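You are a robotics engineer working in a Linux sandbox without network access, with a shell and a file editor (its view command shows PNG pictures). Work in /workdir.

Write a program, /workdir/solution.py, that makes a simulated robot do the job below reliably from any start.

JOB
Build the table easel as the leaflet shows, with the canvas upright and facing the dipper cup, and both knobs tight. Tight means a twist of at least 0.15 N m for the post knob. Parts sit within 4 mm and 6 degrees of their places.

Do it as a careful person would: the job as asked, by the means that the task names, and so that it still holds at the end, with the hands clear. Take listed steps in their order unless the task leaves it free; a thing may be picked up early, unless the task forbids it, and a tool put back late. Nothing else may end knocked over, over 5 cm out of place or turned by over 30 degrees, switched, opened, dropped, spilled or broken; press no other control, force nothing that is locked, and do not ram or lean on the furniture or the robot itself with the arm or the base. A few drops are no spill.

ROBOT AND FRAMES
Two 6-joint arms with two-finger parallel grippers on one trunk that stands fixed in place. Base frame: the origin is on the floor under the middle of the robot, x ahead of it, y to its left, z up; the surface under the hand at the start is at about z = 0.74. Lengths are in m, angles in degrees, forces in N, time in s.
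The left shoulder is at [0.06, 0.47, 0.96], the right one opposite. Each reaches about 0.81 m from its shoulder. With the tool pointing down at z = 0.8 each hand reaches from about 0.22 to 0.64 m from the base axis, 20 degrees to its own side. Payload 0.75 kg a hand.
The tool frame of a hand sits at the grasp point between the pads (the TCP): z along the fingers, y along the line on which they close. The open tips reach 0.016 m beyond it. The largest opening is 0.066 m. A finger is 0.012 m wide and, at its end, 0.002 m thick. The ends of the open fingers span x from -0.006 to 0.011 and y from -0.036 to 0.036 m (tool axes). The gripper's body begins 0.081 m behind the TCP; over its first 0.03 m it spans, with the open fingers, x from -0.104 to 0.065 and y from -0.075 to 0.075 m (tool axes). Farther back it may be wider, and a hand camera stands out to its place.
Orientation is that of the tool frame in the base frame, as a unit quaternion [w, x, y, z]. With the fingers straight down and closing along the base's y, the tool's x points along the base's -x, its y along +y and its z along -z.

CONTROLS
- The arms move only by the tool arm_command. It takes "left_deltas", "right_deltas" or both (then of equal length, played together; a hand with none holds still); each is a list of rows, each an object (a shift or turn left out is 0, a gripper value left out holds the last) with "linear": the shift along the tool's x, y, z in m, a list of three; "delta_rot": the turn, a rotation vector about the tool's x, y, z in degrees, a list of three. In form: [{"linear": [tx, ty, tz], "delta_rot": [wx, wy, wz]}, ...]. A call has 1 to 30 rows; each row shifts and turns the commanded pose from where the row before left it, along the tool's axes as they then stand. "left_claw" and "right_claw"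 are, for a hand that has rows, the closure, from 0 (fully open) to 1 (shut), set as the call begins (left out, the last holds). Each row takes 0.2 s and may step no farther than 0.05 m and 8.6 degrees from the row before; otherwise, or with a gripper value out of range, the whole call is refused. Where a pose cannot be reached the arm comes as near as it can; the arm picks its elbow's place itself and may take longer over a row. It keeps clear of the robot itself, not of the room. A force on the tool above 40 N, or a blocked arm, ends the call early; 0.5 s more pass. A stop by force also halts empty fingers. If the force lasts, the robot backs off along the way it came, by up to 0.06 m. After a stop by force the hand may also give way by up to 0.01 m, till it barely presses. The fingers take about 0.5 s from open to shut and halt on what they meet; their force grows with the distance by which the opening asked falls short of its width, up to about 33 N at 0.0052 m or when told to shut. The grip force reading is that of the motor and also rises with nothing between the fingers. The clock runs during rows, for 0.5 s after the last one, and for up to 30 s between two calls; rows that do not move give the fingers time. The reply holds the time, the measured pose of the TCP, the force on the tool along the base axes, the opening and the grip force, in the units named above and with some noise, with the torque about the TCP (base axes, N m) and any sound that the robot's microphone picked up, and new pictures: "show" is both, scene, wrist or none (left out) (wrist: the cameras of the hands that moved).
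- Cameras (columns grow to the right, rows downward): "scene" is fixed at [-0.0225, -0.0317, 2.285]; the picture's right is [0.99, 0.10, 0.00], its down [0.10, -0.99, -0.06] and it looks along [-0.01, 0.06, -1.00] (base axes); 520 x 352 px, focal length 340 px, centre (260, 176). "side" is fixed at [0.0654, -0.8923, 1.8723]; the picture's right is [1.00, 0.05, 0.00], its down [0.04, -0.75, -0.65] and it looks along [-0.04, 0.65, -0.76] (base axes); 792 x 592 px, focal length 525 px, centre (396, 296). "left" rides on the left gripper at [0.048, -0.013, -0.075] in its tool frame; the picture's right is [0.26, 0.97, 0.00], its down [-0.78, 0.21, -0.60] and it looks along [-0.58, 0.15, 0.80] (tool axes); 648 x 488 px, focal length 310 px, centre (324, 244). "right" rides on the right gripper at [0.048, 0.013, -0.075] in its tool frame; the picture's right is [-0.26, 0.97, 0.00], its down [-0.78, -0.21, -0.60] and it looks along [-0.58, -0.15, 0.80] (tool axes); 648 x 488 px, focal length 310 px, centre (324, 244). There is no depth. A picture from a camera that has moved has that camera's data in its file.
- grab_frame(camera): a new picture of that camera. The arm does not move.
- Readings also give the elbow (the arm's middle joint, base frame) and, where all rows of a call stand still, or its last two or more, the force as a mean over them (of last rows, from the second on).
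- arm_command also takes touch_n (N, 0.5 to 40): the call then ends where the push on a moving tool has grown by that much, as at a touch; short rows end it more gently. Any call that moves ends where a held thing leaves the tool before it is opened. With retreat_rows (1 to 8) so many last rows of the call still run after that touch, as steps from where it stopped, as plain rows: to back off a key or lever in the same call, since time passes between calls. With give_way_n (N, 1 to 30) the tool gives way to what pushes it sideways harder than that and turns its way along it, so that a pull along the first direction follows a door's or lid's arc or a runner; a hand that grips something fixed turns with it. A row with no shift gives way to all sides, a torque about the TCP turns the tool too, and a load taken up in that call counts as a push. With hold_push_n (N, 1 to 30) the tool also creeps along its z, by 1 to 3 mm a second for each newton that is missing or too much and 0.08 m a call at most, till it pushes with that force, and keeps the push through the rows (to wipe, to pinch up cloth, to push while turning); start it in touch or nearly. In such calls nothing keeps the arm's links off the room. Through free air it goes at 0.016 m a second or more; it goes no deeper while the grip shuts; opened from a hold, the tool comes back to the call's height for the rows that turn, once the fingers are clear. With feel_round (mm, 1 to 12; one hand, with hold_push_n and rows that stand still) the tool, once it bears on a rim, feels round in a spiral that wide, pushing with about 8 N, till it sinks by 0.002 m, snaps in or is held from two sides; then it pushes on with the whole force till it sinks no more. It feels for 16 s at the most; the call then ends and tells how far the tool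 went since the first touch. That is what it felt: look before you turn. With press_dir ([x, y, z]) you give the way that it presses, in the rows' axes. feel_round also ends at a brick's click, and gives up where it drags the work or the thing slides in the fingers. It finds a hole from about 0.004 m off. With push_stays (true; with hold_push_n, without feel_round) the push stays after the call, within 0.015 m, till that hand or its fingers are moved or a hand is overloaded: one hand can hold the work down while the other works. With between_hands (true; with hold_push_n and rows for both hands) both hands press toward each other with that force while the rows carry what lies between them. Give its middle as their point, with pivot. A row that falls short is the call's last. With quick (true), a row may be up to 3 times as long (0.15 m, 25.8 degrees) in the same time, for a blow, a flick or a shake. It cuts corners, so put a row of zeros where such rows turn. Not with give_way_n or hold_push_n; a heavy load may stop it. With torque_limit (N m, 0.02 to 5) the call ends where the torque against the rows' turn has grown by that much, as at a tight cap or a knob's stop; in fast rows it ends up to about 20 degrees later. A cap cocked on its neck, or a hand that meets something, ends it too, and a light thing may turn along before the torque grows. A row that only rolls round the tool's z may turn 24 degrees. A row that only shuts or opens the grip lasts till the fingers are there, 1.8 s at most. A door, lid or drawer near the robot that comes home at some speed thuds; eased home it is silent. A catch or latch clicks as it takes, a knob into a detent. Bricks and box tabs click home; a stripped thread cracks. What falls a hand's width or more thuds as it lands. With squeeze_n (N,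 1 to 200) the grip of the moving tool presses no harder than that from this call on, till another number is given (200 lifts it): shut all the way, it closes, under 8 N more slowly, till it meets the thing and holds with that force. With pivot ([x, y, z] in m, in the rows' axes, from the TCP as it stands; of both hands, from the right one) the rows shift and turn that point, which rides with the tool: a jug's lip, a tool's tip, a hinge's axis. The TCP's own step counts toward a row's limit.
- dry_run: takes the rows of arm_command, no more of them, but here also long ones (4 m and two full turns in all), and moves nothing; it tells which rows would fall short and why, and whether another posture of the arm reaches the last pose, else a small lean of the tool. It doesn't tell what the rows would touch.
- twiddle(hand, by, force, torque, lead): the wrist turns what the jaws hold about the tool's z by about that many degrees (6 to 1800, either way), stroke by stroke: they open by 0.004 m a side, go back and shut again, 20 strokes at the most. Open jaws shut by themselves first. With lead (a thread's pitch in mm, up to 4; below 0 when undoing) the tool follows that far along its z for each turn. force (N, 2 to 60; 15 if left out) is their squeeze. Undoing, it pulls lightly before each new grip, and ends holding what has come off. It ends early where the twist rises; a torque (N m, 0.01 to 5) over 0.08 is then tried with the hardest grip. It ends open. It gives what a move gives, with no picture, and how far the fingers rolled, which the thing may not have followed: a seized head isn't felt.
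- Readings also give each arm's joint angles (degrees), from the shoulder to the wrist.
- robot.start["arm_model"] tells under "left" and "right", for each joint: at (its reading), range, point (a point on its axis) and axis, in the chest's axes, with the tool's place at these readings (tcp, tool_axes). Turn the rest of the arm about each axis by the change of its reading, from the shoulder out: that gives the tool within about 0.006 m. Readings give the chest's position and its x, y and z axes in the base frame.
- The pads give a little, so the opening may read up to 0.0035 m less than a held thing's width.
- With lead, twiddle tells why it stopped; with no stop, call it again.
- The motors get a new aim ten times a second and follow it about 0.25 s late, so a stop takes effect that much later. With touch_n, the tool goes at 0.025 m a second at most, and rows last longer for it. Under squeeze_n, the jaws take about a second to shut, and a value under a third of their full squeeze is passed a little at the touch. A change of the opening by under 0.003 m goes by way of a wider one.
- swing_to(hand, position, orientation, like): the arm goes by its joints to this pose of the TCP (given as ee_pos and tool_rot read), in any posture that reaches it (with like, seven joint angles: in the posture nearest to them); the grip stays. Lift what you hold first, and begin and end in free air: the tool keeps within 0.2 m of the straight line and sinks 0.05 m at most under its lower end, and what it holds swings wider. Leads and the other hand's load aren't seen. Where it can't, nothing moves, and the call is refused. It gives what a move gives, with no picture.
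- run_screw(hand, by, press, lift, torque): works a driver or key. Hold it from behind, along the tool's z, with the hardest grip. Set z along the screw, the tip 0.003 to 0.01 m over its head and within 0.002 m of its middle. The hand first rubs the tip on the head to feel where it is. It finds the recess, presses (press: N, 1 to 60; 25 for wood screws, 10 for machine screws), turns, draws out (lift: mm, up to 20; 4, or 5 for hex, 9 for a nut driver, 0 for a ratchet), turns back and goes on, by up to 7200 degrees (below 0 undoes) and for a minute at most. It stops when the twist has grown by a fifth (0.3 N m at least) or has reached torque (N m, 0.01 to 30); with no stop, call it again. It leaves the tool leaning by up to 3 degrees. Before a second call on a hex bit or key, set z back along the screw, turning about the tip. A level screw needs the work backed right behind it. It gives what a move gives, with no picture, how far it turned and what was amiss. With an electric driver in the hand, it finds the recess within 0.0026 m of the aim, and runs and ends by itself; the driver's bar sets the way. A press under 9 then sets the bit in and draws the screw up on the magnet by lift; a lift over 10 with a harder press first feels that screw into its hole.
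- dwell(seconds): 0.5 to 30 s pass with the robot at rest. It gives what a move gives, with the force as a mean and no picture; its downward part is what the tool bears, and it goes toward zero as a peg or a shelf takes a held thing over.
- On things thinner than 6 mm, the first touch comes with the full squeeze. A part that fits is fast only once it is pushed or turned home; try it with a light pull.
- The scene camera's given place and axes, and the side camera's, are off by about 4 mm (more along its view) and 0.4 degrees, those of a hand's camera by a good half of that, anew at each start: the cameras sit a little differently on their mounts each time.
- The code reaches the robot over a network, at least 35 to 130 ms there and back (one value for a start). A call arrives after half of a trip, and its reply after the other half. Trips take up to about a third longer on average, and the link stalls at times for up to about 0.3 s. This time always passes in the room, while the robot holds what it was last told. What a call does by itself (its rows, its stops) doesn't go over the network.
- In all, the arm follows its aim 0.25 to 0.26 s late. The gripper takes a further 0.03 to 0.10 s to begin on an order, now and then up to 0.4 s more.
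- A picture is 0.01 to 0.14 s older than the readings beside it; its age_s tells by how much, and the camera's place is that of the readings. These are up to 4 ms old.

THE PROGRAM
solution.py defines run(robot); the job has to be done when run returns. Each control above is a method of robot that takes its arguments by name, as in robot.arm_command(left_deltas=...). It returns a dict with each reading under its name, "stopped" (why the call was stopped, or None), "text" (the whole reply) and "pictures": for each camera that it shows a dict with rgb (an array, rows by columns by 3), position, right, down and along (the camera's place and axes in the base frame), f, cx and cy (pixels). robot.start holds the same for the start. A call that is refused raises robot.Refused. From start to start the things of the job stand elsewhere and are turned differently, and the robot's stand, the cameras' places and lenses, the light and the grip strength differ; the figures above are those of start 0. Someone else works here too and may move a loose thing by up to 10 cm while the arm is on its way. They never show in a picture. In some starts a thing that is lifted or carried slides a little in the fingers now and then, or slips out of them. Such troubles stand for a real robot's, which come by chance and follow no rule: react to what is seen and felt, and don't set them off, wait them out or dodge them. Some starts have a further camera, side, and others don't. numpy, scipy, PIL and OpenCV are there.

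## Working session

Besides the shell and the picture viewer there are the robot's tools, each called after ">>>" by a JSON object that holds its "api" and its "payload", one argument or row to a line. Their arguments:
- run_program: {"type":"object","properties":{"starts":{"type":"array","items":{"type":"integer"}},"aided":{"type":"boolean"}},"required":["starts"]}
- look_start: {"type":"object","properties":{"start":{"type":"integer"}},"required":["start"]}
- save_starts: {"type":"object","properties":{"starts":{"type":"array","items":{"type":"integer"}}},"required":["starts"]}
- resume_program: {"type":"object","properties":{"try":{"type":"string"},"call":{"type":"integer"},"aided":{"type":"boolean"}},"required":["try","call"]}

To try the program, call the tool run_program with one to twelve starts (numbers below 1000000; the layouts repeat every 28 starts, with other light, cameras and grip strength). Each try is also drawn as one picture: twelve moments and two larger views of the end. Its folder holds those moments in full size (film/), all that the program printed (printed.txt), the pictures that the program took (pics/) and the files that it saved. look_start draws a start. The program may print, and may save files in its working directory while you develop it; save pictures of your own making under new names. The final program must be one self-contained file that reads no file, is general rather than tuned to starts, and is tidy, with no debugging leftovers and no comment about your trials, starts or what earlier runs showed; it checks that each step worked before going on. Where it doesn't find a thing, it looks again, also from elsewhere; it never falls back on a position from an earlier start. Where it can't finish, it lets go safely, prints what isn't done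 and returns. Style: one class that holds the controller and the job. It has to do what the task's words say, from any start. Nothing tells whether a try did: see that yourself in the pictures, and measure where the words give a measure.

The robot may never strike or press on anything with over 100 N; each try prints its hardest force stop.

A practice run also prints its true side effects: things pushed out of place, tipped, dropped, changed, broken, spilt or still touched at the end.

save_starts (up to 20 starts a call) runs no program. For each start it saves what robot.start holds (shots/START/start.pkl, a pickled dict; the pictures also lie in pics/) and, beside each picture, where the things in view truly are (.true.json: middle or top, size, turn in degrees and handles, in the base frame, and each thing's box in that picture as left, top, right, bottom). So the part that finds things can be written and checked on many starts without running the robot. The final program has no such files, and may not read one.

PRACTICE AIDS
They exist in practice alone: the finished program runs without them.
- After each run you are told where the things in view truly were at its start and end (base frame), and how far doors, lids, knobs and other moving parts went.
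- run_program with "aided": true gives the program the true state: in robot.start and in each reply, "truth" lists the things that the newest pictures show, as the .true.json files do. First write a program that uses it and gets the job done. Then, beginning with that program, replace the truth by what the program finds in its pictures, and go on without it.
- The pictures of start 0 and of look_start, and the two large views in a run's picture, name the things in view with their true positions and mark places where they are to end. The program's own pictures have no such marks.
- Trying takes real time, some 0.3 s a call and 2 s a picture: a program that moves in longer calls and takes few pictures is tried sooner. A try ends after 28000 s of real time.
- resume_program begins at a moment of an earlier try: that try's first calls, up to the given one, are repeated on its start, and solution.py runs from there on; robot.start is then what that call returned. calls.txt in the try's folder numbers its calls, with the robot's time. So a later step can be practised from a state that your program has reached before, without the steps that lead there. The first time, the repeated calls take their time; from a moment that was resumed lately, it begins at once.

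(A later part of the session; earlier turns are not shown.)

>>> {"api": "run_program", "payload": {
  "starts": [6,11,19,20,22,7,24,1,3,4,5],
  "aided": true
}}

```text
start 6: the program ran to its end; ended at 267 s after 160 calls; force stops 0; side effects: none; picture: runs/036_start6/film.png
truly, at the start (base frame, m): easel foot middle [0.498, -0.05, 0.759], turned -90.0 degrees; easel post middle [0.492, 0.242, 0.851], turned -67.0 degrees; square collar middle [0.33, -0.076, 0.753], turned -130.0 degrees; easel post middle [0.519, 0.177, 0.851], turned -67.0 degrees; square collar middle [0.643, -0.025, 0.753], turned 1.0 degrees; grooved ledge middle [0.348, 0.261, 0.748], turned 78.0 degrees; landscape canvas middle [0.613, -0.334, 0.791], turned -54.0 degrees; clamp bar middle [0.444, -0.314, 0.748], turned -99.0 degrees; head rail middle [0.33, -0.235, 0.746], turned 88.0 degrees; dipper cup middle [0.38, 0.086, 0.754], turned -92.0 degrees; post knob middle [0.522, -0.432, 0.748], turned 133.0 degrees; post knob middle [0.58, -0.231, 0.748], turned -120.0 degrees; post holder middle [0.505, 0.21, 0.753], turned -67.0 degrees; canvas rest middle [0.613, -0.334, 0.748], turned -54.0 degrees
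truly, at the end (base frame, m): easel foot middle [0.498, -0.05, 0.759], turned -90.0 degrees; easel post middle [0.492, 0.242, 0.851], turned -67.0 degrees; square collar middle [0.273, -0.175, 0.753], turned -89.0 degrees; easel post middle [0.519, 0.177, 0.851], turned -67.0 degrees; square collar middle [0.643, -0.025, 0.753], turned 1.0 degrees; grooved ledge middle [0.348, 0.261, 0.748], turned 78.0 degrees; landscape canvas middle [0.613, -0.334, 0.791], turned -54.0 degrees; clamp bar middle [0.444, -0.314, 0.748], turned -99.0 degrees; head rail middle [0.33, -0.235, 0.746], turned 88.0 degrees; dipper cup middle [0.38, 0.086, 0.754], turned -92.0 degrees; post knob middle [0.522, -0.432, 0.748], turned 133.0 degrees; post knob middle [0.11, 0.125, 0.054], turned -24.0 degrees
[ 0.  ,  7.65,  5.1 ,  5.1 ],
       [ 0.  ,  7.65, 10.9 ,  5.1 ]]), solids=array([[-12.11,  12.11,  -3.31,   3.31,   4.7 ,  16.  ],
       [ -8.92,   8.92,  -8.92,   8.92,   4.7 ,  16.  ],
       [ -3.31,   3.31, -12.11,  12.11,   4.7 ,  16.  ],
       [ -7.6 ,   7.6 ,  -2.08,   2.08,   0.  ,   4.7 ],
       [ -5.6 ,   5.6 ,  -5.6 ,   5.6 ,   0.  ,   4.7 ],
       [ -2.08,   2.08,  -7.6 ,   7.6 ,   0.  ,   4.7 ]]), middle=array([0., 0., 8.]), size=array([25.5, 25.5, 16. ]), period=15), pose=array([[ -0.5 ,  -0.87,   0.  , 250.  ],
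       [  0.87,  -0.5 ,   0.  , 100.  ],
       [  0.  ,   0.  ,   1.  , 740.  ],
       [  0.  ,   0.  ,   0.  ,   1.  ]]), seat=None, support=np.float64(0.29571284686891297), merit=np.float64(0.5426570626150125), shown=np.float64(46.04152222753319), doubt=array([[ 0.15, -0.01, -0.01, -0.  , -0.01,  0.09],
       [-0.01,  0.13, -0.04,  0.01,  0.  ,  0.03],
       [-0.01, -0.04,  0.43,  0.  , -0.  , -0.1 ],
       [-0.  ,  0.01,  0.  ,  0.04,  0.  ,  0.  ],
       [-0.01,  0.  , -0.  ,  0.  ,  0.04, -0.  ],
       [ 0.09,  0.03, -0.1 ,  0.  , -0.  , 49.25]])))

During handling of the above exception, another exception occurred:

Traceback (most recent call last):
  File "solution.py", line 1954, in build
    if not step.part: s.persist(functools.partial(s.advance,step),8,step.kind)
                      ~~~~~~~~~^^^^^^^^^^^^^^^^^^^^^^^^^^^^^^^^^^^^^^^^^^^^^^^
  File "solution.py", line 1740, in persist
    if action():
       ~~~~~~^^
  File "solution.py", line 1943, in advance
    s.ck('step %s rss %d'%(step.kind,resource.getrusage(0).ru_maxrss/1024)); return EaselBuilder.advance(s,step)
                                                                                    ~~~~~~~~~~~~~~~~~~~~^^^^^^^^
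  File "solution.py", line 1775, in advance
    self.persist(self.prepare, 25, "the foot could not be brought to its place")
    ~~~~~~~~~~~~^^^^^^^^^^^^^^^^^^^^^^^^^^^^^^^^^^^^^^^^^^^^^^^^^^^^^^^^^^^^^^^^
  File "solution.py", line 1745, in persist
    self.seek(lost)
    ~~~~~~~~~^^^^^^
  File "solution.py", line 1906, in seek
    try: EaselBuilder.seek(s,lost)
         ~~~~~~~~~~~~~~~~~^^^^^^^^
  File "solution.py", line 1261, in seek
    raise RuntimeError(f"the {lost.kind} was not found again")
RuntimeError: the knob was not found again
Stopped: the knob was not found again.
[160 267s] CK withdraw cpu 61
Not done: post, post, collar, collar, ledge, canvas, clamp, rail, knob, knob, cup.
[160 267s] CK end cpu 61
real 521 s cpu 61

start 11: the program ran to its end; ended at 826 s after 462 calls; force stops 0; side effects: none; picture: runs/036_start11/film.png
truly, at the start (base frame, m): easel foot middle [0.472, -0.072, 0.759], turned -77.0 degrees; easel post middle [0.525, 0.175, 0.851], turned -80.0 degrees; square collar middle [0.313, 0.166, 0.753], turned 73.0 degrees; easel post middle [0.537, 0.106, 0.851], turned -80.0 degrees; square collar middle [0.649, 0.189, 0.753], turned -99.0 degrees; grooved ledge middle [0.227, 0.202, 0.748], turned -82.0 degrees; landscape canvas middle [0.547, -0.331, 0.791], turned -93.0 degrees; clamp bar middle [0.326, -0.489, 0.748], turned -162.0 degrees; head rail middle [0.207, -0.297, 0.746], turned -91.0 degrees; dipper cup middle [0.248, -0.094, 0.754], turned -48.0 degrees; post knob middle [0.309, -0.327, 0.748], turned 84.0 degrees; post knob middle [0.376, -0.311, 0.748], turned -171.0 degrees; post holder middle [0.531, 0.14, 0.753], turned -80.0 degrees; canvas rest middle [0.547, -0.331, 0.748],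 turned -93.0 degrees; leaflet middle [0.704, -0.311, 0.873], turned -88.0 degrees
truly, at the end (base frame, m): easel foot middle [0.346, -0.004, 0.759], turned -91.0 degrees; easel post middle [0.369, 0.076, 0.855], turned 179.0 degrees; square collar middle [0.37, 0.075, 0.791], turned 89.0 degrees; easel post middle [0.366, -0.084, 0.855], turned 179.0 degrees; square collar middle [0.367, -0.085, 0.791], turned 179.0 degrees; grooved ledge middle [0.358, -0.004, 0.812], turned -91.0 degrees; landscape canvas middle [0.367, -0.005, 0.86], turned -91.0 degrees; clamp bar middle [0.267, -0.56, 0.748], turned -161.0 degrees; head rail middle [0.207, -0.297, 0.746], turned -91.0 degrees; dipper cup middle [0.279, -0.179, 0.754], turned -37.0 degrees; post knob middle [0.309, -0.327, 0.748], turned 84.0 degrees; post knob middle [0.376, -0.311, 0.748], turned -171.0 degrees; long frame moulding middle [0.37, 0.491, 0.751], turned -2.0 degrees
   8.  ],
       [ 18.4 ,  -6.  ,   8.  ,   8.  ],
       [ 18.4 ,   6.  ,   8.  ,   8.  ],
       [ 30.67,  -6.  ,   8.  ,   8.  ],
       [ 30.67,   6.  ,   8.  ,   8.  ],
       [ 42.93,  -6.  ,   8.  ,   8.  ],
       [ 42.93,   6.  ,   8.  ,   8.  ],
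       [ 55.2 ,  -6.  ,   8.  ,   8.  ],
       [ 55.2 ,   6.  ,   8.  ,   8.  ],
       [ 67.47,  -6.  ,   8.  ,   8.  ],
       [ 67.47,   6.  ,   8.  ,   8.  ],
       [ 79.73,  -6.  ,   8.  ,   8.  ],
       [ 79.73,   6.  ,   8.  ,   8.  ],
       [ 92.  ,  -6.  ,   8.  ,   8.  ],
       [ 92.  ,   6.  ,   8.  ,   8.  ]]), solids=array([[-100. ,  -87.5,  -14. ,   14. ,    0. ,   16. ],
       [ -72.5,   72.5,  -14. ,   14. ,    0. ,   16. ],
       [  87.5,  100. ,  -14. ,   14. ,    0. ,   16. ],
       [  72.5,   87.5,  -14. ,   -7.5,    0. ,   16. ],
       [  72.5,   87.5,    7.5,   14. ,    0. ,   16. ],
       [ -87.5,  -72.5,  -14. ,   -7.5,    0. ,   16. ],
       [ -87.5,  -72.5,    7.5,   14. ,    0. ,   16. ]]), middle=array([0., 0., 8.]), size=array([200.,  28.,  16.]), period=180), pose=array([[   0.95,   -0.32,    0.  ,  320.43],
       [   0.32,    0.95,    0.  , -485.48],
       [  -0.  ,   -0.  ,    1.  ,  740.33],
       [   0.  ,    0.  ,    0.  ,    1.  ]]), seat=None, support=np.float64(0.04043278934576698), merit=np.float64(0.478085226094328), shown=np.float64(57.63279511980659), doubt=array([[ 0.72, -0.13, -0.34, -0.  ,  0.04,  0.04],
       [-0.13,  2.99,  0.13,  0.01, -0.  , -2.01],
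       [-0.34,  0.13,  0.48,  0.  ,  0.  , -0.04],
       [-0.  ,  0.01,  0.  ,  0.04, -0.  , -0.  ],
       [ 0.04, -0.  ,  0.  , -0.  ,  0.04, -0.  ],
       [ 0.04, -2.01, -0.04, -0.  , -0.  ,  1.83]])))

During handling of the above exception, another exception occurred:

Traceback (most recent call last):
  File "solution.py", line 1954, in build
    if not step.part: s.persist(functools.partial(s.advance,step),8,step.kind)
                      ~~~~~~~~~^^^^^^^^^^^^^^^^^^^^^^^^^^^^^^^^^^^^^^^^^^^^^^^
  File "solution.py", line 1745, in persist
    self.seek(lost)
    ~~~~~~~~~^^^^^^
  File "solution.py", line 1906, in seek
    try: EaselBuilder.seek(s,lost)
         ~~~~~~~~~~~~~~~~~^^^^^^^^
  File "solution.py", line 1261, in seek
    raise RuntimeError(f"the {lost.kind} was not found again")
RuntimeError: the clamp was not found again
Stopped: the clamp was not found again.
[462 826s] CK withdraw cpu 115
Not done: clamp, rail, knob, knob, cup.
[462 826s] CK end cpu 115
real 1191 s cpu 115

start 19: the program ran to its end; ended at 1523 s after 792 calls; force stops 0; side effects: none; picture: runs/036_start19/film.png
truly, at the start (base frame, m): easel foot middle [0.433, 0.092, 0.759], turned -71.0 degrees; easel post middle [0.504, 0.404, 0.851], turned -98.0 degrees; square collar middle [0.38, 0.42, 0.753], turned 72.0 degrees; easel post middle [0.495, 0.335, 0.851], turned -98.0 degrees; square collar middle [0.265, 0.301, 0.753], turned -112.0 degrees; grooved ledge middle [0.316, 0.439, 0.748], turned 88.0 degrees; landscape canvas middle [0.47, -0.166, 0.791], turned -91.0 degrees; clamp bar middle [0.363, -0.168, 0.748], turned 104.0 degrees; head rail middle [0.209, -0.06, 0.746], turned -88.0 degrees; dipper cup middle [0.271, 0.045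, 0.754], turned 175.0 degrees; post knob middle [0.549, -0.157, 0.748], turned -109.0 degrees; post knob middle [0.272, 0.106, 0.748], turned 148.0 degrees; post holder middle [0.5, 0.369, 0.753], turned -98.0 degrees; canvas rest middle [0.47, -0.166, 0.748], turned -91.0 degrees
truly, at the end (base frame, m): easel foot middle [0.347, 0.007, 0.759], turned -104.0 degrees; easel post middle [0.388, 0.079, 0.855], turned 76.0 degrees; square collar middle [0.388, 0.079, 0.791], turned 166.0 degrees; easel post middle [0.349, -0.076, 0.855], turned 75.0 degrees; square collar middle [0.349, -0.076, 0.791], turned -104.0 degrees; grooved ledge middle [0.359, 0.004, 0.812], turned -104.0 degrees; landscape canvas middle [0.369, 0.002, 0.86], turned -104.0 degrees; clamp bar middle [0.369, 0.002, 0.909], turned 76.0 degrees; head rail middle [0.369, 0.001, 0.942], turned -104.0 degrees; dipper cup middle [0.304, 0.018, 0.766], turned 56.0 degrees; post knob middle [0.388, 0.079, 0.956], turned -133.0 degrees; manikin forearm middle [0.395, -0.51, 0.784], turned -90.0 degrees; manikin forearm middle [0.395, -0.57, 0.784], turned -90.0 degrees; manikin shin middle [0.465, -0.51, 0.786], turned -90.0 degrees; manikin foot middle [0.289, -0.548, 0.75], turned -98.0 degrees
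/15 post 0.15/0 knob 0.83/50 knob 0.76/53 
[667 1261s]   hold [-0.1  0.  -0.1  1.6  0.  -0. ] 2
[667 1261s]   h 5.9 [ 0.1  0.9 -0. ] [2.3, 1.9, 9.6]
[667 1261s]   LOWER knob True
[668 1268s]   wind 300 0.00 24.2 1 tz 0.04
[674 1283s]   settled in 3 [ 0.  -0.  -1.6]
[676 1291s]   wind 300 0.00 24.4 1 tz 0.04
[681 1303s]   settled in 2 [-0.6  0.4 -1.1]
[683 1311s]   wind 300 0.00 24.2 1 tz 0.05
[690 1329s]   settled in 4 [ 0.8 -0.9  0.8]
[692 1337s]   wind 300 0.00 23.8 1 tz -0.02
[696 1346s]   settled in 1 [ 0.1 -0.6 -1. ]
[698 1354s]   wind 300 0.00 23.9 1 tz 0.02
[705 1372s]   settled in 4 [-0.4  0.2  1.1]
[707 1380s]   wind 300 0.00 24.3 1 tz 0.02
[711 1389s]   settled in 1 [-0.5  0.3  0.4]
[729 1409s]   wind 306 0.05 24.1 17 tz 0.03
[734 1422s]   settled in 2 [0.  0.2 0.3]
[753 1443s]   wind 96 0.25 24.1 18 tz 0.18
[756 1447s]   foot 0.4 0.6 0.4 0.0 -0.0 -0.1 | foot 0.79/60 post 0.82/11 post 0.22/1 knob 0.81/111 SEAT -0.2 0.0 0.4 0.0 0.1 -0.0
[756 1447s] calib 29 med 1.4 max 3.7 [3.7 1.1]
[756 1447s] CK step cup rss 260 cpu 145
[756 1447s] take cup left cost 26 tilt 30 [351. 224. 741.] final
[763 1462s]   locate cup [0.7 1.3 0.2 0.2] sup 0.71/54 err 2/7
[767 1470s]   settled in 2 [-0.7 -0.  -0.6]
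[768 1472s]   grip 36.9 29.2 [ 0.3 -0.9 -0.7 -0.1 -0.  -0.2]
[773 1488s]   foot 1.1 -0.7 0.2 0.5 0.0 0.2 | foot 0.78/88 post 0.00/0 post 0.00/0 knob 0.00/0 cup 0.79/34 
[773 1488s]   hold [-0.2  2.4  0.3  1.4  0.3  0. ] 1
[776 1492s]   foot -0.1 -0.8 0.1 -0.4 -0.0 0.2 | foot 0.72/47 post 0.00/0 post 0.00/0 knob 0.00/0 cup 0.72/35 
[776 1492s]   hold [ 0.1  0.8 -1.  -0.8 -0.2  0. ] 1
[780 1504s]   settled in 4 [ 1.1 -2.2  1.1  1.1 -2.2  1.1]
[781 1506s]   h 4.8 [1.7 0.3 0. ] [-0.1, 2.5, 6.6]
[782 1507s]   foot 0.0 -0.1 0.1 -0.0 -0.0 -0.0 | foot 0.77/38 post 0.00/0 post 0.00/0 knob 0.00/0 cup 0.82/26 
[782 1507s]   hold [-0.  -1.6  0.7 -6.7  0.1 -0. ] 1
[782 1507s]   h 4.9 [0.5 0.8 0. ] [-0.7, 2.8, 5.7]
[783 1509s]   h 0.5 [ 2.7 -1.   0. ] [1.2, -1.5, 0.6]
[784 1510s]   foot 0.2 -0.1 -0.1 -0.0 0.0 0.2 | foot 0.77/37 post 0.00/0 post 0.00/0 knob 0.00/0 cup 0.89/26 
[784 1510s]   hold [-0.5 -0.9  0.1 -1.7 -0.1  0. ] 1
[784 1510s]   h 0.4 [2.2 0.2 0. ] [2.6, -1.6, 2.0]
[784 1510s]   LOWER cup True
[787 1515s]   foot 0.1 0.6 0.3 0.1 0.0 -0.4 | foot 0.71/87 post 0.00/0 post 0.63/4 cup 0.70/50 SEAT -0.1 -0.3 0.0 0.1 -0.1 0.0
[787 1515s] calib 30 med 1.4 max 3.7 [1.1 1.2]
[787 1515s] CK withdraw cpu 160
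The easel is built.
[792 1523s] CK end cpu 161
real 2347 s cpu 161

start 20: the program ran to its end; ended at 1526 s after 789 calls; force stops 1, the hardest at 40 N; side effects: none; picture: runs/036_start20/film.png
truly, at the start (base frame, m): easel foot middle [0.5, 0.099, 0.759], turned -85.0 degrees; easel post middle [0.562, 0.389, 0.851], turned -82.0 degrees; square collar middle [0.327, 0.15, 0.753], turned -12.0 degrees; easel post middle [0.572, 0.319, 0.851], turned -82.0 degrees; square collar middle [0.705, 0.44, 0.753], turned -144.0 degrees; grooved ledge middle [0.438, 0.358, 0.748], turned 91.0 degrees; landscape canvas middle [0.564, -0.103, 0.791], turned -94.0 degrees; clamp bar middle [0.641, 0.059, 0.748], turned 87.0 degrees; head rail middle [0.634, -0.18, 0.746], turned -89.0 degrees; dipper cup middle [0.468, -0.084, 0.754], turned -134.0 degrees; post knob middle [0.344, 0.04, 0.748], turned -132.0 degrees; post knob middle [0.459, -0.225, 0.748], turned -78.0 degrees; canvas rest middle [0.564, -0.103, 0.748], turned -94.0 degrees; post holder middle [0.567, 0.354, 0.753], turned -82.0 degrees; manikin forearm middle [0.495, -0.51, 0.784], turned -90.0 degrees; leaflet middle [0.795, -0.108, 0.873], turned -96.0 degrees
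truly, at the end (base frame, m): easel foot middle [0.347, 0.006, 0.759], turned -89.0 degrees; easel post middle [0.368, 0.086, 0.855], turned -180.0 degrees; square collar middle [0.37, -0.074, 0.791], turned 91.0 degrees; easel post middle [0.37, -0.074, 0.855], turned 179.0 degrees; square collar middle [0.368, 0.086, 0.791], turned -179.0 degrees; grooved ledge middle [0.359, 0.006, 0.812], turned -89.0 degrees; landscape canvas middle [0.369, 0.006, 0.86], turned -90.0 degrees; clamp bar middle [0.369, 0.006, 0.909], turned 91.0 degrees; head rail middle [0.369, 0.006, 0.942], turned 91.0 degrees; dipper cup middle [0.302, 0.004, 0.766], turned 129.0 degrees; post knob middle [0.368, 0.086, 0.956], turned 115.0 degrees; post knob middle [0.37, -0.074, 0.956], turned -162.0 degrees
 post 0.00/0 post 0.00/0 knob 0.00/0 cup 0.48/35 
[751 1435s]   hold [ -0.4  -2.6   4.1 -13.6   0.1  -0. ] 1
[751 1435s]   h 12.7 [-1.2  1.1  0. ] [-4.2, -10.5, 12.4]
[751 1435s]   LOWER cup False
[753 1438s]   foot 0.1 1.2 0.1 0.7 -0.0 0.3 | foot 0.81/65 post 0.29/1 post 0.00/0 knob 0.00/0 cup 0.48/35 
[753 1438s]   hold [ 0.1 -0.7  1.   4.1 -0.4  0. ] 1
[757 1450s]   settled in 4 [-1.2  2.6  4.3 -1.2  2.6  4.3]
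[758 1453s]   h 9.8 [1.1 2.1 0. ] [-9.5, -15.1, 24.5]
[758 1453s]   RUB 2.5
[759 1459s]   h 9.2 [1.3 1.9 0. ] [-8.5, -14.4, 24.2]
[759 1459s]   RUB 5
[761 1466s]   foot -0.6 -0.1 -0.3 -0.0 0.1 0.0 | foot 0.77/45 post 0.00/0 post 0.00/0 knob 0.00/0 cup 0.19/25 
[761 1466s]   hold [ 1.6 -0.5 -0.2  3.4 -0.  -0.1] 1
[761 1466s]   h 7.1 [ 1.5 -0.5  0. ] [-5.4, -12.5, 20.7]
[761 1466s]   LOWER cup False
[763 1468s]   foot 0.4 -1.1 0.2 -0.6 0.1 -0.3 | foot 0.72/44 post 0.00/0 post 0.00/0 knob 0.00/0 cup 0.86/24 
[763 1468s]   hold [-1.3  3.2 -6.2  4.2  0.3 -0. ] 1
[767 1480s]   settled in 4 [-0.3 -1.7 -1.8 -0.3 -1.7 -1.8]
[768 1482s]   h 6.1 [-0.6 -0.3  0. ] [-1.7, -3.4, 6.8]
[768 1482s]   RUB 2.5
[769 1489s]   h 5.9 [-0.8  1.6  0. ] [-2.8, -6.5, 5.3]
[769 1489s]   RUB 5
[771 1496s]   foot 0.1 0.3 -0.2 0.1 -0.2 -0.1 | foot 0.75/45 post 0.00/0 post 0.00/0 knob 0.00/0 cup 0.76/23 
[771 1496s]   hold [-0.3 -1.9  0.9 -1.6  0.1  0. ] 1
[771 1496s]   h 6.9 [-0.6  0.6  0. ] [-0.4, -6.3, 5.6]
[771 1496s]   LOWER cup False
[773 1498s]   foot -0.1 0.8 0.2 0.3 0.1 0.6 | foot 0.77/65 post 0.00/0 post 0.00/0 knob 0.00/0 cup 0.75/34 
[773 1498s]   hold [ 0.1  1.1 -0.5  0.4 -0.   0. ] 1
[776 1508s]   settled in 3 [0.3 0.3 0.1 0.3 0.3 0.1]
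[777 1510s]   h 3.4 [ 1.2 -1.4  0. ] [0.2, -1.4, 4.5]
[778 1510s]   foot 0.7 -1.1 -0.1 -0.3 0.2 -0.2 | foot 0.71/40 post 0.00/0 post 0.00/0 knob 0.00/0 cup 0.87/22 
[778 1510s]   hold [-0.1 -1.8  0.7 -0.7  0.1 -0. ] 1
[778 1510s]   h 3.8 [ 0.5 -0.7 -0. ] [0.4, -2.7, 4.5]
[779 1512s]   h -0.0 [ 0.5 -0.4 -0. ] [0.0, 1.1, 2.4]
[780 1512s]   foot -0.4 -0.3 0.0 -0.0 0.1 -0.0 | foot 0.77/36 post 0.00/0 post 0.00/0 knob 0.00/0 cup 0.90/20 
[780 1512s]   hold [ 0.1 -0.5  0.2 -0.2 -0.1 -0. ] 1
[780 1512s]   h -0.2 [ 0.3 -0.8 -0. ] [-1.1, 1.9, 3.2]
[780 1512s]   LOWER cup True
[783 1517s]   foot 0.2 0.9 0.4 0.2 -0.2 0.5 | foot 0.80/79 post 0.56/4 post 0.00/0 cup 0.73/50 SEAT 0.3 -0.5 -0.0 0.3 0.1 0.1
[783 1517s] calib 30 med 1.4 max 2.2 [0.6 1.2]
[783 1517s] CK withdraw cpu 153
The easel is built.
[788 1526s] CK end cpu 154
real 2468 s cpu 154

start 22: the program ran to its end; ended at 1481 s after 790 calls; force stops 0; side effects: none; picture: runs/036_start22/film.png
truly, at the start (base frame, m): easel foot middle [0.475, 0.129, 0.759], turned 179.0 degrees; easel post middle [0.691, 0.273, 0.851], turned -80.0 degrees; square collar middle [0.572, 0.341, 0.753], turned -49.0 degrees; easel post middle [0.704, 0.205, 0.851], turned -80.0 degrees; square collar middle [0.605, 0.257, 0.753], turned -124.0 degrees; grooved ledge middle [0.405, 0.37, 0.748], turned -83.0 degrees; landscape canvas middle [0.477, -0.051, 0.791], turned -92.0 degrees; clamp bar middle [0.392, -0.097, 0.748], turned -96.0 degrees; head rail middle [0.297, -0.163, 0.746], turned -81.0 degrees; dipper cup middle [0.314, 0.304, 0.754], turned -69.0 degrees; post knob middle [0.626, -0.061, 0.748], turned -141.0 degrees; canvas rest middle [0.477, -0.051, 0.748], turned -92.0 degrees; post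 holder middle [0.698, 0.239, 0.753], turned -80.0 degrees
truly, at the end (base frame, m): easel foot middle [0.341, 0.004, 0.759], turned -91.0 degrees; easel post middle [0.361, -0.076, 0.855], turned 178.0 degrees; square collar middle [0.364, 0.083, 0.791], turned -2.0 degrees; easel post middle [0.364, 0.084, 0.855], turned 179.0 degrees; square collar middle [0.361, -0.077, 0.791], turned -91.0 degrees; grooved ledge middle [0.353, 0.004, 0.812], turned -91.0 degrees; landscape canvas middle [0.362, 0.003, 0.86], turned -91.0 degrees; clamp bar middle [0.362, 0.004, 0.909], turned -91.0 degrees; head rail middle [0.363, 0.004, 0.942], turned 89.0 degrees; dipper cup middle [0.298, 0.005, 0.766], turned 14.0 degrees; post knob middle [0.361, -0.076, 0.956], turned -157.0 degrees
0/3 knob 0.79/52 
[659 1223s]   hold [ 0.1  0.1 -0.3  0.  -2.2 -0. ] 2
[659 1223s]   h 6.3 [ 0.5 -0.   0. ] [0.3, 0.3, 6.4]
[659 1223s]   LOWER knob True
[660 1229s]   wind 300 0.00 24.8 1 tz 0.01
[665 1241s]   settled in 2 [-0.3 -0.3 -0.7]
[667 1249s]   wind 300 0.00 24.7 1 tz 0.04
[674 1266s]   settled in 4 [-0.1 -1.4  0.7]
[676 1274s]   wind 300 0.00 24.8 1 tz 0.05
[680 1283s]   settled in 1 [-0.1  0.2  0.1]
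[682 1291s]   wind 300 0.00 24.8 1 tz 0.01
[686 1300s]   settled in 1 [-0.4  0.3  0.7]
[688 1307s]   wind 300 0.00 24.7 1 tz 0.03
[695 1325s]   settled in 4 [ 1.3 -1.2  0.9]
[697 1333s]   wind 300 0.00 24.7 1 tz -0.00
[701 1342s]   settled in 1 [-0.8 -0.3 -0. ]
[719 1361s]   wind 299 0.08 24.6 17 tz 0.03
[724 1373s]   settled in 2 [-0.5  0.1 -1.2]
[741 1391s]   wind 103 0.24 24.3 16 tz 0.20
[744 1395s]   foot 0.9 0.3 -0.3 -0.2 -0.5 0.5 | foot 0.90/51 post 0.01/0 post 0.00/0 knob 0.83/112 SEAT 0.1 -0.2 0.2 0.2 0.0 0.0
[744 1395s] calib 28 med 1.4 max 3.6 [3.2 0.9]
[744 1395s] CK step cup rss 261 cpu 123
[744 1395s] take cup left cost 26 tilt 30 [317. 302. 740.] final
[753 1410s]   locate cup [-0.1 -0.5  0.6  0.1] sup 0.56/62 err 4/1
[757 1418s]   settled in 2 [-0.5  0.6 -0.8]
[758 1420s]   grip 36.8 29.5 [ 0.4  0.1 -0.8  0.3 -0.1 -0.3]
[768 1440s]   foot -0.3 -0.6 -0.0 0.3 -0.1 -0.3 | foot 0.81/180 post 0.30/1 post 0.82/10 knob 0.00/0 cup 0.74/67 
[768 1440s]   hold [ 0.2 -0.4  1.3 -0.8  0.  -0. ] 2
[771 1444s]   foot 0.1 -0.1 -0.0 -0.2 0.0 0.3 | foot 0.74/131 post 0.26/1 post 0.80/9 knob 0.00/0 cup 0.81/66 
[771 1444s]   hold [ 0.1  0.2 -0.5  1.   0.1 -0. ] 2
[775 1456s]   settled in 4 [ 1.1 -1.9  2.6  1.1 -1.9  2.6]
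[776 1458s]   h 0.3 [-0.1  1.3 -0. ] [-1.3, 2.3, 1.2]
[777 1459s]   foot 0.0 -0.5 -0.1 -0.1 -0.1 -0.1 | foot 0.79/114 post 0.20/1 post 0.81/9 knob 0.00/0 cup 0.90/44 
[777 1459s]   hold [-0.3  0.5  0.2  0.3  0.1  0. ] 2
[777 1459s]   h 0.6 [-0.1  0.7 -0. ] [-1.9, 4.9, 1.7]
[778 1461s]   h 0.8 [ 0.8 -0.1  0. ] [-1.8, 3.1, 6.2]
[779 1462s]   foot -0.3 0.3 0.2 -0.0 0.0 0.0 | foot 0.81/115 post 0.20/1 post 0.79/9 knob 0.00/0 cup 0.89/44 
[779 1462s]   hold [ 0.1 -0.3 -0.1 -0.1 -0.   0. ] 2
[779 1462s]   h 0.5 [ 0.8 -0.4  0. ] [-1.9, 3.4, 6.5]
[779 1462s]   LOWER cup True
[782 1468s]   foot 0.4 0.5 0.2 0.2 0.1 -0.1 | foot 0.81/165 post 0.26/1 post 0.82/11 cup 0.81/95 SEAT 0.1 -0.5 0.3 0.2 0.2 -0.0
[782 1468s] calib 30 med 1.4 max 3.6 [1.6 0.9]
[782 1468s] CK withdraw cpu 136
The easel is built.
[790 1481s] CK end cpu 137
real 2277 s cpu 137

start 7: the program ran to its end; ended at 1602 s after 840 calls; force stops 0; side effects: none; picture: runs/036_start7/film.png
truly, at the start (base frame, m): easel foot middle [0.437, -0.027, 0.759], turned -98.0 degrees; easel post middle [0.52, 0.214, 0.851], turned -85.0 degrees; square collar middle [0.317, 0.239, 0.753], turned -100.0 degrees; easel post middle [0.527, 0.144, 0.851], turned -85.0 degrees; square collar middle [0.669, 0.094, 0.753], turned 161.0 degrees; grooved ledge middle [0.573, -0.069, 0.748], turned 89.0 degrees; landscape canvas middle [0.544, -0.256, 0.791], turned -85.0 degrees; clamp bar middle [0.37, -0.298, 0.748], turned -107.0 degrees; head rail middle [0.24, -0.12, 0.746], turned 95.0 degrees; dipper cup middle [0.333, 0.179, 0.754], turned -64.0 degrees; post knob middle [0.276, 0.023, 0.748], turned -166.0 degrees; post knob middle [0.269, -0.329, 0.748], turned -164.0 degrees; post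 holder middle [0.523, 0.179, 0.753], turned -85.0 degrees; canvas rest middle [0.544, -0.256, 0.748], turned -85.0 degrees
truly, at the end (base frame, m): easel foot middle [0.342, -0.002, 0.759], turned -90.0 degrees; easel post middle [0.363, 0.078, 0.855], turned 179.0 degrees; square collar middle [0.363, 0.078, 0.791], turned 0.0 degrees; easel post middle [0.364, -0.081, 0.855], turned 179.0 degrees; square collar middle [0.364, -0.082, 0.791], turned 1.0 degrees; grooved ledge middle [0.354, -0.002, 0.812], turned -90.0 degrees; landscape canvas middle [0.364, -0.001, 0.86], turned -90.0 degrees; clamp bar middle [0.364, -0.002, 0.909], turned 90.0 degrees; head rail middle [0.364, -0.002, 0.942], turned -89.0 degrees; dipper cup middle [0.297, -0.003, 0.766], turned -80.0 degrees; post knob middle [0.363, 0.078, 0.956], turned -100.0 degrees; post knob middle [0.364, -0.081, 0.956], turned 105.0 degrees
.60/46 knob 0.82/56 
[719 1352s]   hold [-0.   0.3 -0.1  2.5 -0.  -0. ] 2
[719 1352s]   h 6.4 [ 0.4  0.5 -0. ] [2.9, 4.6, 10.7]
[719 1352s]   LOWER knob True
[720 1358s]   wind 300 0.00 24.2 1 tz 0.03
[726 1374s]   settled in 3 [ 0.4  0.6 -0.9]
[728 1381s]   wind 300 0.00 24.1 1 tz -0.00
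[733 1393s]   settled in 2 [-0.   0.6  0.1]
[735 1401s]   wind 300 0.00 24.3 1 tz 0.03
[742 1419s]   settled in 4 [-0.9  0.1 -0.2]
[744 1426s]   wind 300 0.00 24.5 1 tz 0.01
[748 1435s]   settled in 1 [-0.6 -0.4 -0.9]
[750 1443s]   wind 300 0.00 24.3 1 tz 0.06
[754 1453s]   settled in 1 [ 0.1 -0.2 -1.9]
[756 1460s]   wind 300 0.00 24.4 1 tz 0.04
[760 1470s]   settled in 1 [ 0.3  0.1 -1.9]
[778 1490s]   wind 304 0.07 24.1 17 tz -0.01
[784 1505s]   settled in 3 [-0.3 -0.4  0.1]
[800 1522s]   wind 88 0.25 24.3 15 tz 0.21
[803 1527s]   foot -0.7 0.7 0.7 0.1 0.1 -0.1 | foot 0.70/59 post 0.76/7 post 0.00/0 knob 0.75/111 SEAT -0.1 -0.1 0.5 0.0 0.1 0.2
[803 1527s] calib 30 med 1.1 max 2.8 [1.5 0.3]
[803 1527s] CK step cup rss 263 cpu 147
[803 1527s] take cup left cost 26 tilt 30 [335. 180. 740.] final
[812 1543s]   locate cup [-0.4  0.5  0.1  4.2] sup 0.77/49 err 2/6
[816 1552s]   settled in 2 [-0.3  0.3 -1. ]
[817 1554s]   grip 36.4 32.2 [ 1.1 -0.9 -0.5 -0.5 -0.2  0.1]
[822 1571s]   foot 0.9 -0.1 0.2 0.4 0.0 0.1 | foot 0.81/88 post 0.00/0 post 0.00/0 knob 0.00/0 cup 0.80/35 
[822 1571s]   hold [ 1.9  0.2 -0.6  0.1 -0.7  0. ] 1
[825 1575s]   foot 0.1 -0.5 -0.2 -0.4 -0.2 -0.0 | foot 0.67/52 post 0.00/0 post 0.00/0 knob 0.00/0 cup 0.77/35 
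[825 1575s]   hold [-0.1 -0.2  0.1 -0.2 -0.1 -0. ] 1
[827 1581s]   settled in 2 [-0.3  0.   0.7 -0.3  0.   0.7]
[828 1583s]   h 3.1 [ 1.4  1.1 -0. ] [-1.0, 2.4, 4.9]
[829 1584s]   foot -0.5 -0.6 0.4 -0.0 0.0 0.2 | foot 0.78/37 post 0.00/0 post 0.00/0 knob 0.00/0 cup 0.85/25 
[829 1584s]   hold [-1.3 -0.2  0.6  0.1  0.8 -0. ] 1
[829 1584s]   h 3.3 [ 0.7  0.5 -0. ] [-0.7, 2.1, 5.6]
[830 1585s]   h -0.8 [ 0.9 -0.9  0. ] [0.2, -0.7, 1.9]
[831 1586s]   foot 0.2 -0.0 -0.1 0.0 -0.0 0.1 | foot 0.76/33 post 0.00/0 post 0.00/0 knob 0.00/0 cup 0.85/24 
[831 1586s]   hold [-0.7  0.1  0.3 -0.   0.3  0. ] 1
[831 1586s]   h -0.3 [ 0.3 -0.7  0. ] [-0.3, -0.9, 4.0]
[831 1586s]   LOWER cup True
[834 1592s]   foot 0.5 0.8 0.1 0.3 0.4 -0.1 | foot 0.82/78 post 0.00/0 post 0.47/2 cup 0.72/45 SEAT -0.3 0.0 -0.1 -0.1 -0.3 -0.3
[834 1592s] calib 31 med 1.1 max 2.8 [0.3 2.7]
[834 1592s] CK withdraw cpu 163
The easel is built.
[840 1602s] CK end cpu 164
real 2390 s cpu 164

start 24: the program ran to its end; ended at 766 s after 408 calls; force stops 0; side effects: none; picture: runs/036_start24/film.png
truly, at the start (base frame, m): easel foot middle [0.447, 0.019, 0.759], turned 94.0 degrees; easel post middle [0.605, 0.216, 0.851], turned -60.0 degrees; square collar middle [0.609, 0.049, 0.753], turned 179.0 degrees; easel post middle [0.639, 0.155, 0.851], turned -60.0 degrees; square collar middle [0.262, 0.109, 0.753], turned 136.0 degrees; grooved ledge middle [0.441, 0.276, 0.748], turned 133.0 degrees; landscape canvas middle [0.466, -0.29, 0.791], turned -86.0 degrees; clamp bar middle [0.332, -0.238, 0.748], turned -94.0 degrees; head rail middle [0.275, -0.297, 0.746], turned -95.0 degrees; dipper cup middle [0.326, -0.088, 0.754], turned 169.0 degrees; post knob middle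 [0.48, -0.2, 0.748], turned 83.0 degrees; post knob middle [0.47, -0.133, 0.748], turned 131.0 degrees; canvas rest middle [0.466, -0.29, 0.748], turned -86.0 degrees; post holder middle [0.622, 0.185, 0.753], turned -60.0 degrees; leaflet middle [0.73, -0.226, 0.873], turned -91.0 degrees
truly, at the end (base frame, m): easel foot middle [0.351, -0.001, 0.759], turned -90.0 degrees; easel post middle [0.481, -0.08, 0.77], turned 0.0 degrees; square collar middle [0.406, -0.081, 0.791], turned 0.0 degrees; easel post middle [0.373, 0.079, 0.855], turned -90.0 degrees; square collar middle [0.373, 0.079, 0.791], turned -90.0 degrees; grooved ledge middle [0.441, 0.276, 0.748], turned 133.0 degrees; landscape canvas middle [0.466, -0.29, 0.791], turned -86.0 degrees; clamp bar middle [0.332, -0.238, 0.748], turned -94.0 degrees; head rail middle [0.275, -0.297, 0.746], turned -95.0 degrees; dipper cup middle [0.282, -0.151, 0.754], turned 12.0 degrees; post knob middle [0.48, -0.2, 0.748], turned 83.0 degrees; post knob middle [0.259, 0.152, 0.748], turned 103.0 degrees
n.py", line 1943, in advance
    s.ck('step %s rss %d'%(step.kind,resource.getrusage(0).ru_maxrss/1024)); return EaselBuilder.advance(s,step)
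                                                                                    ~~~~~~~~~~~~~~~~~~~~^^^^^^^^
  File "solution.py", line 1783, in advance
    self.mount(step, move)
    ~~~~~~~~~~^^^^^^^^^^^^
  File "solution.py", line 1620, in mount
    if not (self.measure(watchers) and self.insert(step, seat, watchers, tool_at)):
                                       ~~~~~~~~~~~^^^^^^^^^^^^^^^^^^^^^^^^^^^^^^^
  File "solution.py", line 1650, in insert
    self.settle(arm, aside @ tool_at(step.entry + 2), self.fitting_points(step, arm.hold))
    ~~~~~~~~~~~^^^^^^^^^^^^^^^^^^^^^^^^^^^^^^^^^^^^^^^^^^^^^^^^^^^^^^^^^^^^^^^^^^^^^^^^^^^
  File "solution.py", line 1933, in settle
    n=s.robot.n; EaselBuilder.settle(s,arm,goal,points,tolerance); s.p('  settled in',s.robot.n-n,(apply(s.tool(arm),np.array(points))-apply(goal,np.array(points))).ravel().round(1))
                 ~~~~~~~~~~~~~~~~~~~^^^^^^^^^^^^^^^^^^^^^^^^^^^^^
  File "solution.py", line 986, in settle
    self.follow(arm, [back, *np.linspace(back, target, 10)])
    ~~~~~~~~~~~^^^^^^^^^^^^^^^^^^^^^^^^^^^^^^^^^^^^^^^^^^^^^
  File "solution.py", line 1937, in follow
    r=EaselBuilder.follow(s,arm,path,**o)
  File "solution.py", line 963, in follow
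    return self.steer(arm, np.array(aims), **options)
           ~~~~~~~~~~^^^^^^^^^^^^^^^^^^^^^^^^^^^^^^^^
  File "solution.py", line 1864, in steer
    q0=arm.joints; a0=arm.aim; r=EaselBuilder.steer(s,arm,aims,**o); s.moves.append((s.robot.n,'steer',arm.hand,q0,a0,np.array(aims),arm.joints,arm.load and arm.load.kind)); return r
                                 ~~~~~~~~~~~~~~~~~~^^^^^^^^^^^^^^^^
  File "solution.py", line 942, in steer
    reply = self.take_note(arm, self.robot.arm_command(**part, **options))
                                ~~~~~~~~~~~~~~~~~~~~~~^^^^^^^^^^^^^^^^^^^
  File "solution.py", line 1828, in call
    d=getattr(s.r,name)(**k); s.n+=1; s.last=d
           ~~~~~~~~~~~~^^
Refused: row 1 steps farther than a row can; nothing moved
Stopped: row 1 steps farther than a row can; nothing moved.
[399 753s] CK withdraw cpu 102
Not done: collar, ledge, canvas, clamp, rail, knob, knob, cup.
[407 766s] CK end cpu 102
real 1116 s cpu 102

start 1: the program ran to its end; ended at 1552 s after 829 calls; force stops 0; side effects: none; picture: runs/036_start1/film.png
truly, at the start (base frame, m): easel foot middle [0.443, 0.043, 0.759], turned -89.0 degrees; easel post middle [0.511, 0.36, 0.851], turned -100.0 degrees; square collar middle [0.673, 0.261, 0.753], turned 124.0 degrees; easel post middle [0.498, 0.291, 0.851], turned -100.0 degrees; square collar middle [0.592, 0.186, 0.753], turned 128.0 degrees; grooved ledge middle [0.374, 0.4, 0.748], turned -91.0 degrees; landscape canvas middle [0.509, -0.146, 0.791], turned -73.0 degrees; clamp bar middle [0.368, -0.194, 0.748], turned -96.0 degrees; head rail middle [0.289, -0.165, 0.746], turned 96.0 degrees; dipper cup middle [0.288, 0.088, 0.754], turned 148.0 degrees; post knob middle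 [0.585, 0.032, 0.748], turned -165.0 degrees; post knob middle [0.515, -0.34, 0.748], turned 47.0 degrees; canvas rest middle [0.509, -0.146, 0.748], turned -73.0 degrees; post holder middle [0.505, 0.325, 0.753], turned -100.0 degrees; leaflet middle [0.759, -0.028, 0.873], turned -84.0 degrees
truly, at the end (base frame, m): easel foot middle [0.34, 0.004, 0.759], turned -90.0 degrees; easel post middle [0.363, -0.076, 0.855], turned -91.0 degrees; square collar middle [0.362, 0.084, 0.791], turned -179.0 degrees; easel post middle [0.362, 0.084, 0.855], turned -91.0 degrees; square collar middle [0.363, -0.076, 0.791], turned 90.0 degrees; grooved ledge middle [0.352, 0.004, 0.812], turned -90.0 degrees; landscape canvas middle [0.362, 0.004, 0.86], turned -90.0 degrees; clamp bar middle [0.362, 0.004, 0.909], turned -90.0 degrees; head rail middle [0.363, 0.004, 0.942], turned -89.0 degrees; dipper cup middle [0.296, 0.003, 0.766], turned 56.0 degrees; post knob middle [0.362, 0.084, 0.956], turned -82.0 degrees; post knob middle [0.363, -0.076, 0.956], turned -46.0 degrees
309s]   wind 300 0.00 24.2 1 tz 0.01
[716 1318s]   settled in 1 [-0.2 -0.7  0.4]
[718 1326s]   wind 300 0.00 24.2 1 tz 0.02
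[723 1338s]   settled in 2 [ 0.  -0.3  0.2]
[725 1346s]   wind 300 0.00 23.8 1 tz 0.00
[729 1355s]   settled in 1 [-0.4  0.2 -0.9]
[731 1363s]   wind 300 0.00 24.3 1 tz 0.01
[735 1372s]   settled in 1 [-0.2 -0.4 -0.3]
[737 1379s]   wind 300 0.00 24.2 1 tz 0.07
[741 1389s]   settled in 1 [ 0.2 -0.3  0.8]
[743 1397s]   wind 300 0.00 24.1 1 tz 0.04
[747 1406s]   settled in 1 [ 0.1 -0.1 -1.3]
[765 1425s]   wind 306 0.05 24.3 17 tz 0.04
[769 1435s]   settled in 1 [ 0.1 -0.6 -1. ]
[785 1452s]   wind 89 0.24 23.9 15 tz 0.20
[788 1457s]   foot 0.1 0.1 0.6 0.0 -0.1 -0.1 | foot 0.81/61 post 0.76/7 post 0.00/0 knob 0.83/111 SEAT 0.2 -0.2 0.3 0.1 0.2 0.1
[788 1457s] calib 30 med 1.0 max 2.7 [0.6 1.2]
[788 1457s] CK step cup rss 259 cpu 137
[788 1457s] take cup left cost 26 tilt 30 [250. 174. 741.] final
[796 1471s]   locate cup [-0.1 -0.8  0.2 -6.4] sup 0.73/47 err 4/3
[799 1477s]   settled in 1 [-0.1 -0.6  1. ]
[800 1479s]   grip 36.6 33.0 [ 0.2 -1.   1.  -0.2 -0.1  0.1]
[807 1498s]   foot -0.3 0.4 0.3 0.4 0.0 0.3 | foot 0.84/84 post 0.00/0 post 0.00/0 knob 0.00/0 cup 0.80/35 
[807 1498s]   hold [-0.3  1.5 -1.6  1.1  0.1  0. ] 1
[810 1502s]   foot -0.2 -0.6 -0.1 -0.4 -0.1 0.1 | foot 0.75/52 post 0.00/0 post 0.00/0 knob 0.00/0 cup 0.74/35 
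[810 1502s]   hold [-0.1  0.7 -1.  -0.7 -0.2  0. ] 1
[814 1514s]   settled in 4 [ 0.2 -0.9  1.3  0.2 -0.9  1.3]
[815 1516s]   h 5.6 [ 0.6  0.4 -0. ] [-0.6, 4.4, 9.0]
[815 1516s]   RUB 2.5
[816 1522s]   h 5.3 [ 0.7 -1.8  0. ] [1.5, -3.8, 2.3]
[816 1522s]   RUB 5
[818 1529s]   foot 0.5 -0.2 -0.2 -0.1 0.2 0.4 | foot 0.74/38 post 0.00/0 post 0.00/0 knob 0.00/0 cup 0.80/26 
[818 1529s]   hold [-0.1 -0.7  0.4 -3.   0.3 -0. ] 1
[818 1529s]   h 4.9 [ 0.8  0.1 -0. ] [1.7, -5.0, -1.3]
[819 1531s]   h 2.7 [ 2.6  0.2 -0. ] [-0.2, 2.2, 6.7]
[819 1531s]   RUB 2.5
[820 1537s]   h 2.3 [ 2.9  0.2 -0. ] [-0.1, 0.4, 5.9]
[821 1538s]   foot -0.0 0.1 0.1 -0.0 -0.1 0.1 | foot 0.79/37 post 0.00/0 post 0.00/0 knob 0.00/0 cup 0.81/25 
[821 1538s]   hold [-0.1 -0.6  0.  -1.9  0.1  0. ] 1
[821 1538s]   h 2.2 [ 2.3  0.3 -0. ] [0.1, -0.3, 3.7]
[821 1538s]   LOWER cup True
[824 1543s]   foot 0.1 0.3 0.4 0.3 0.2 -0.4 | foot 0.87/77 post 0.00/0 post 0.64/4 cup 0.76/50 SEAT 0.1 -0.3 0.1 0.2 0.0 -0.0
[824 1543s] calib 31 med 1.0 max 2.7 [1.2 2.1]
[824 1543s] CK withdraw cpu 153
The easel is built.
[829 1552s] CK end cpu 153
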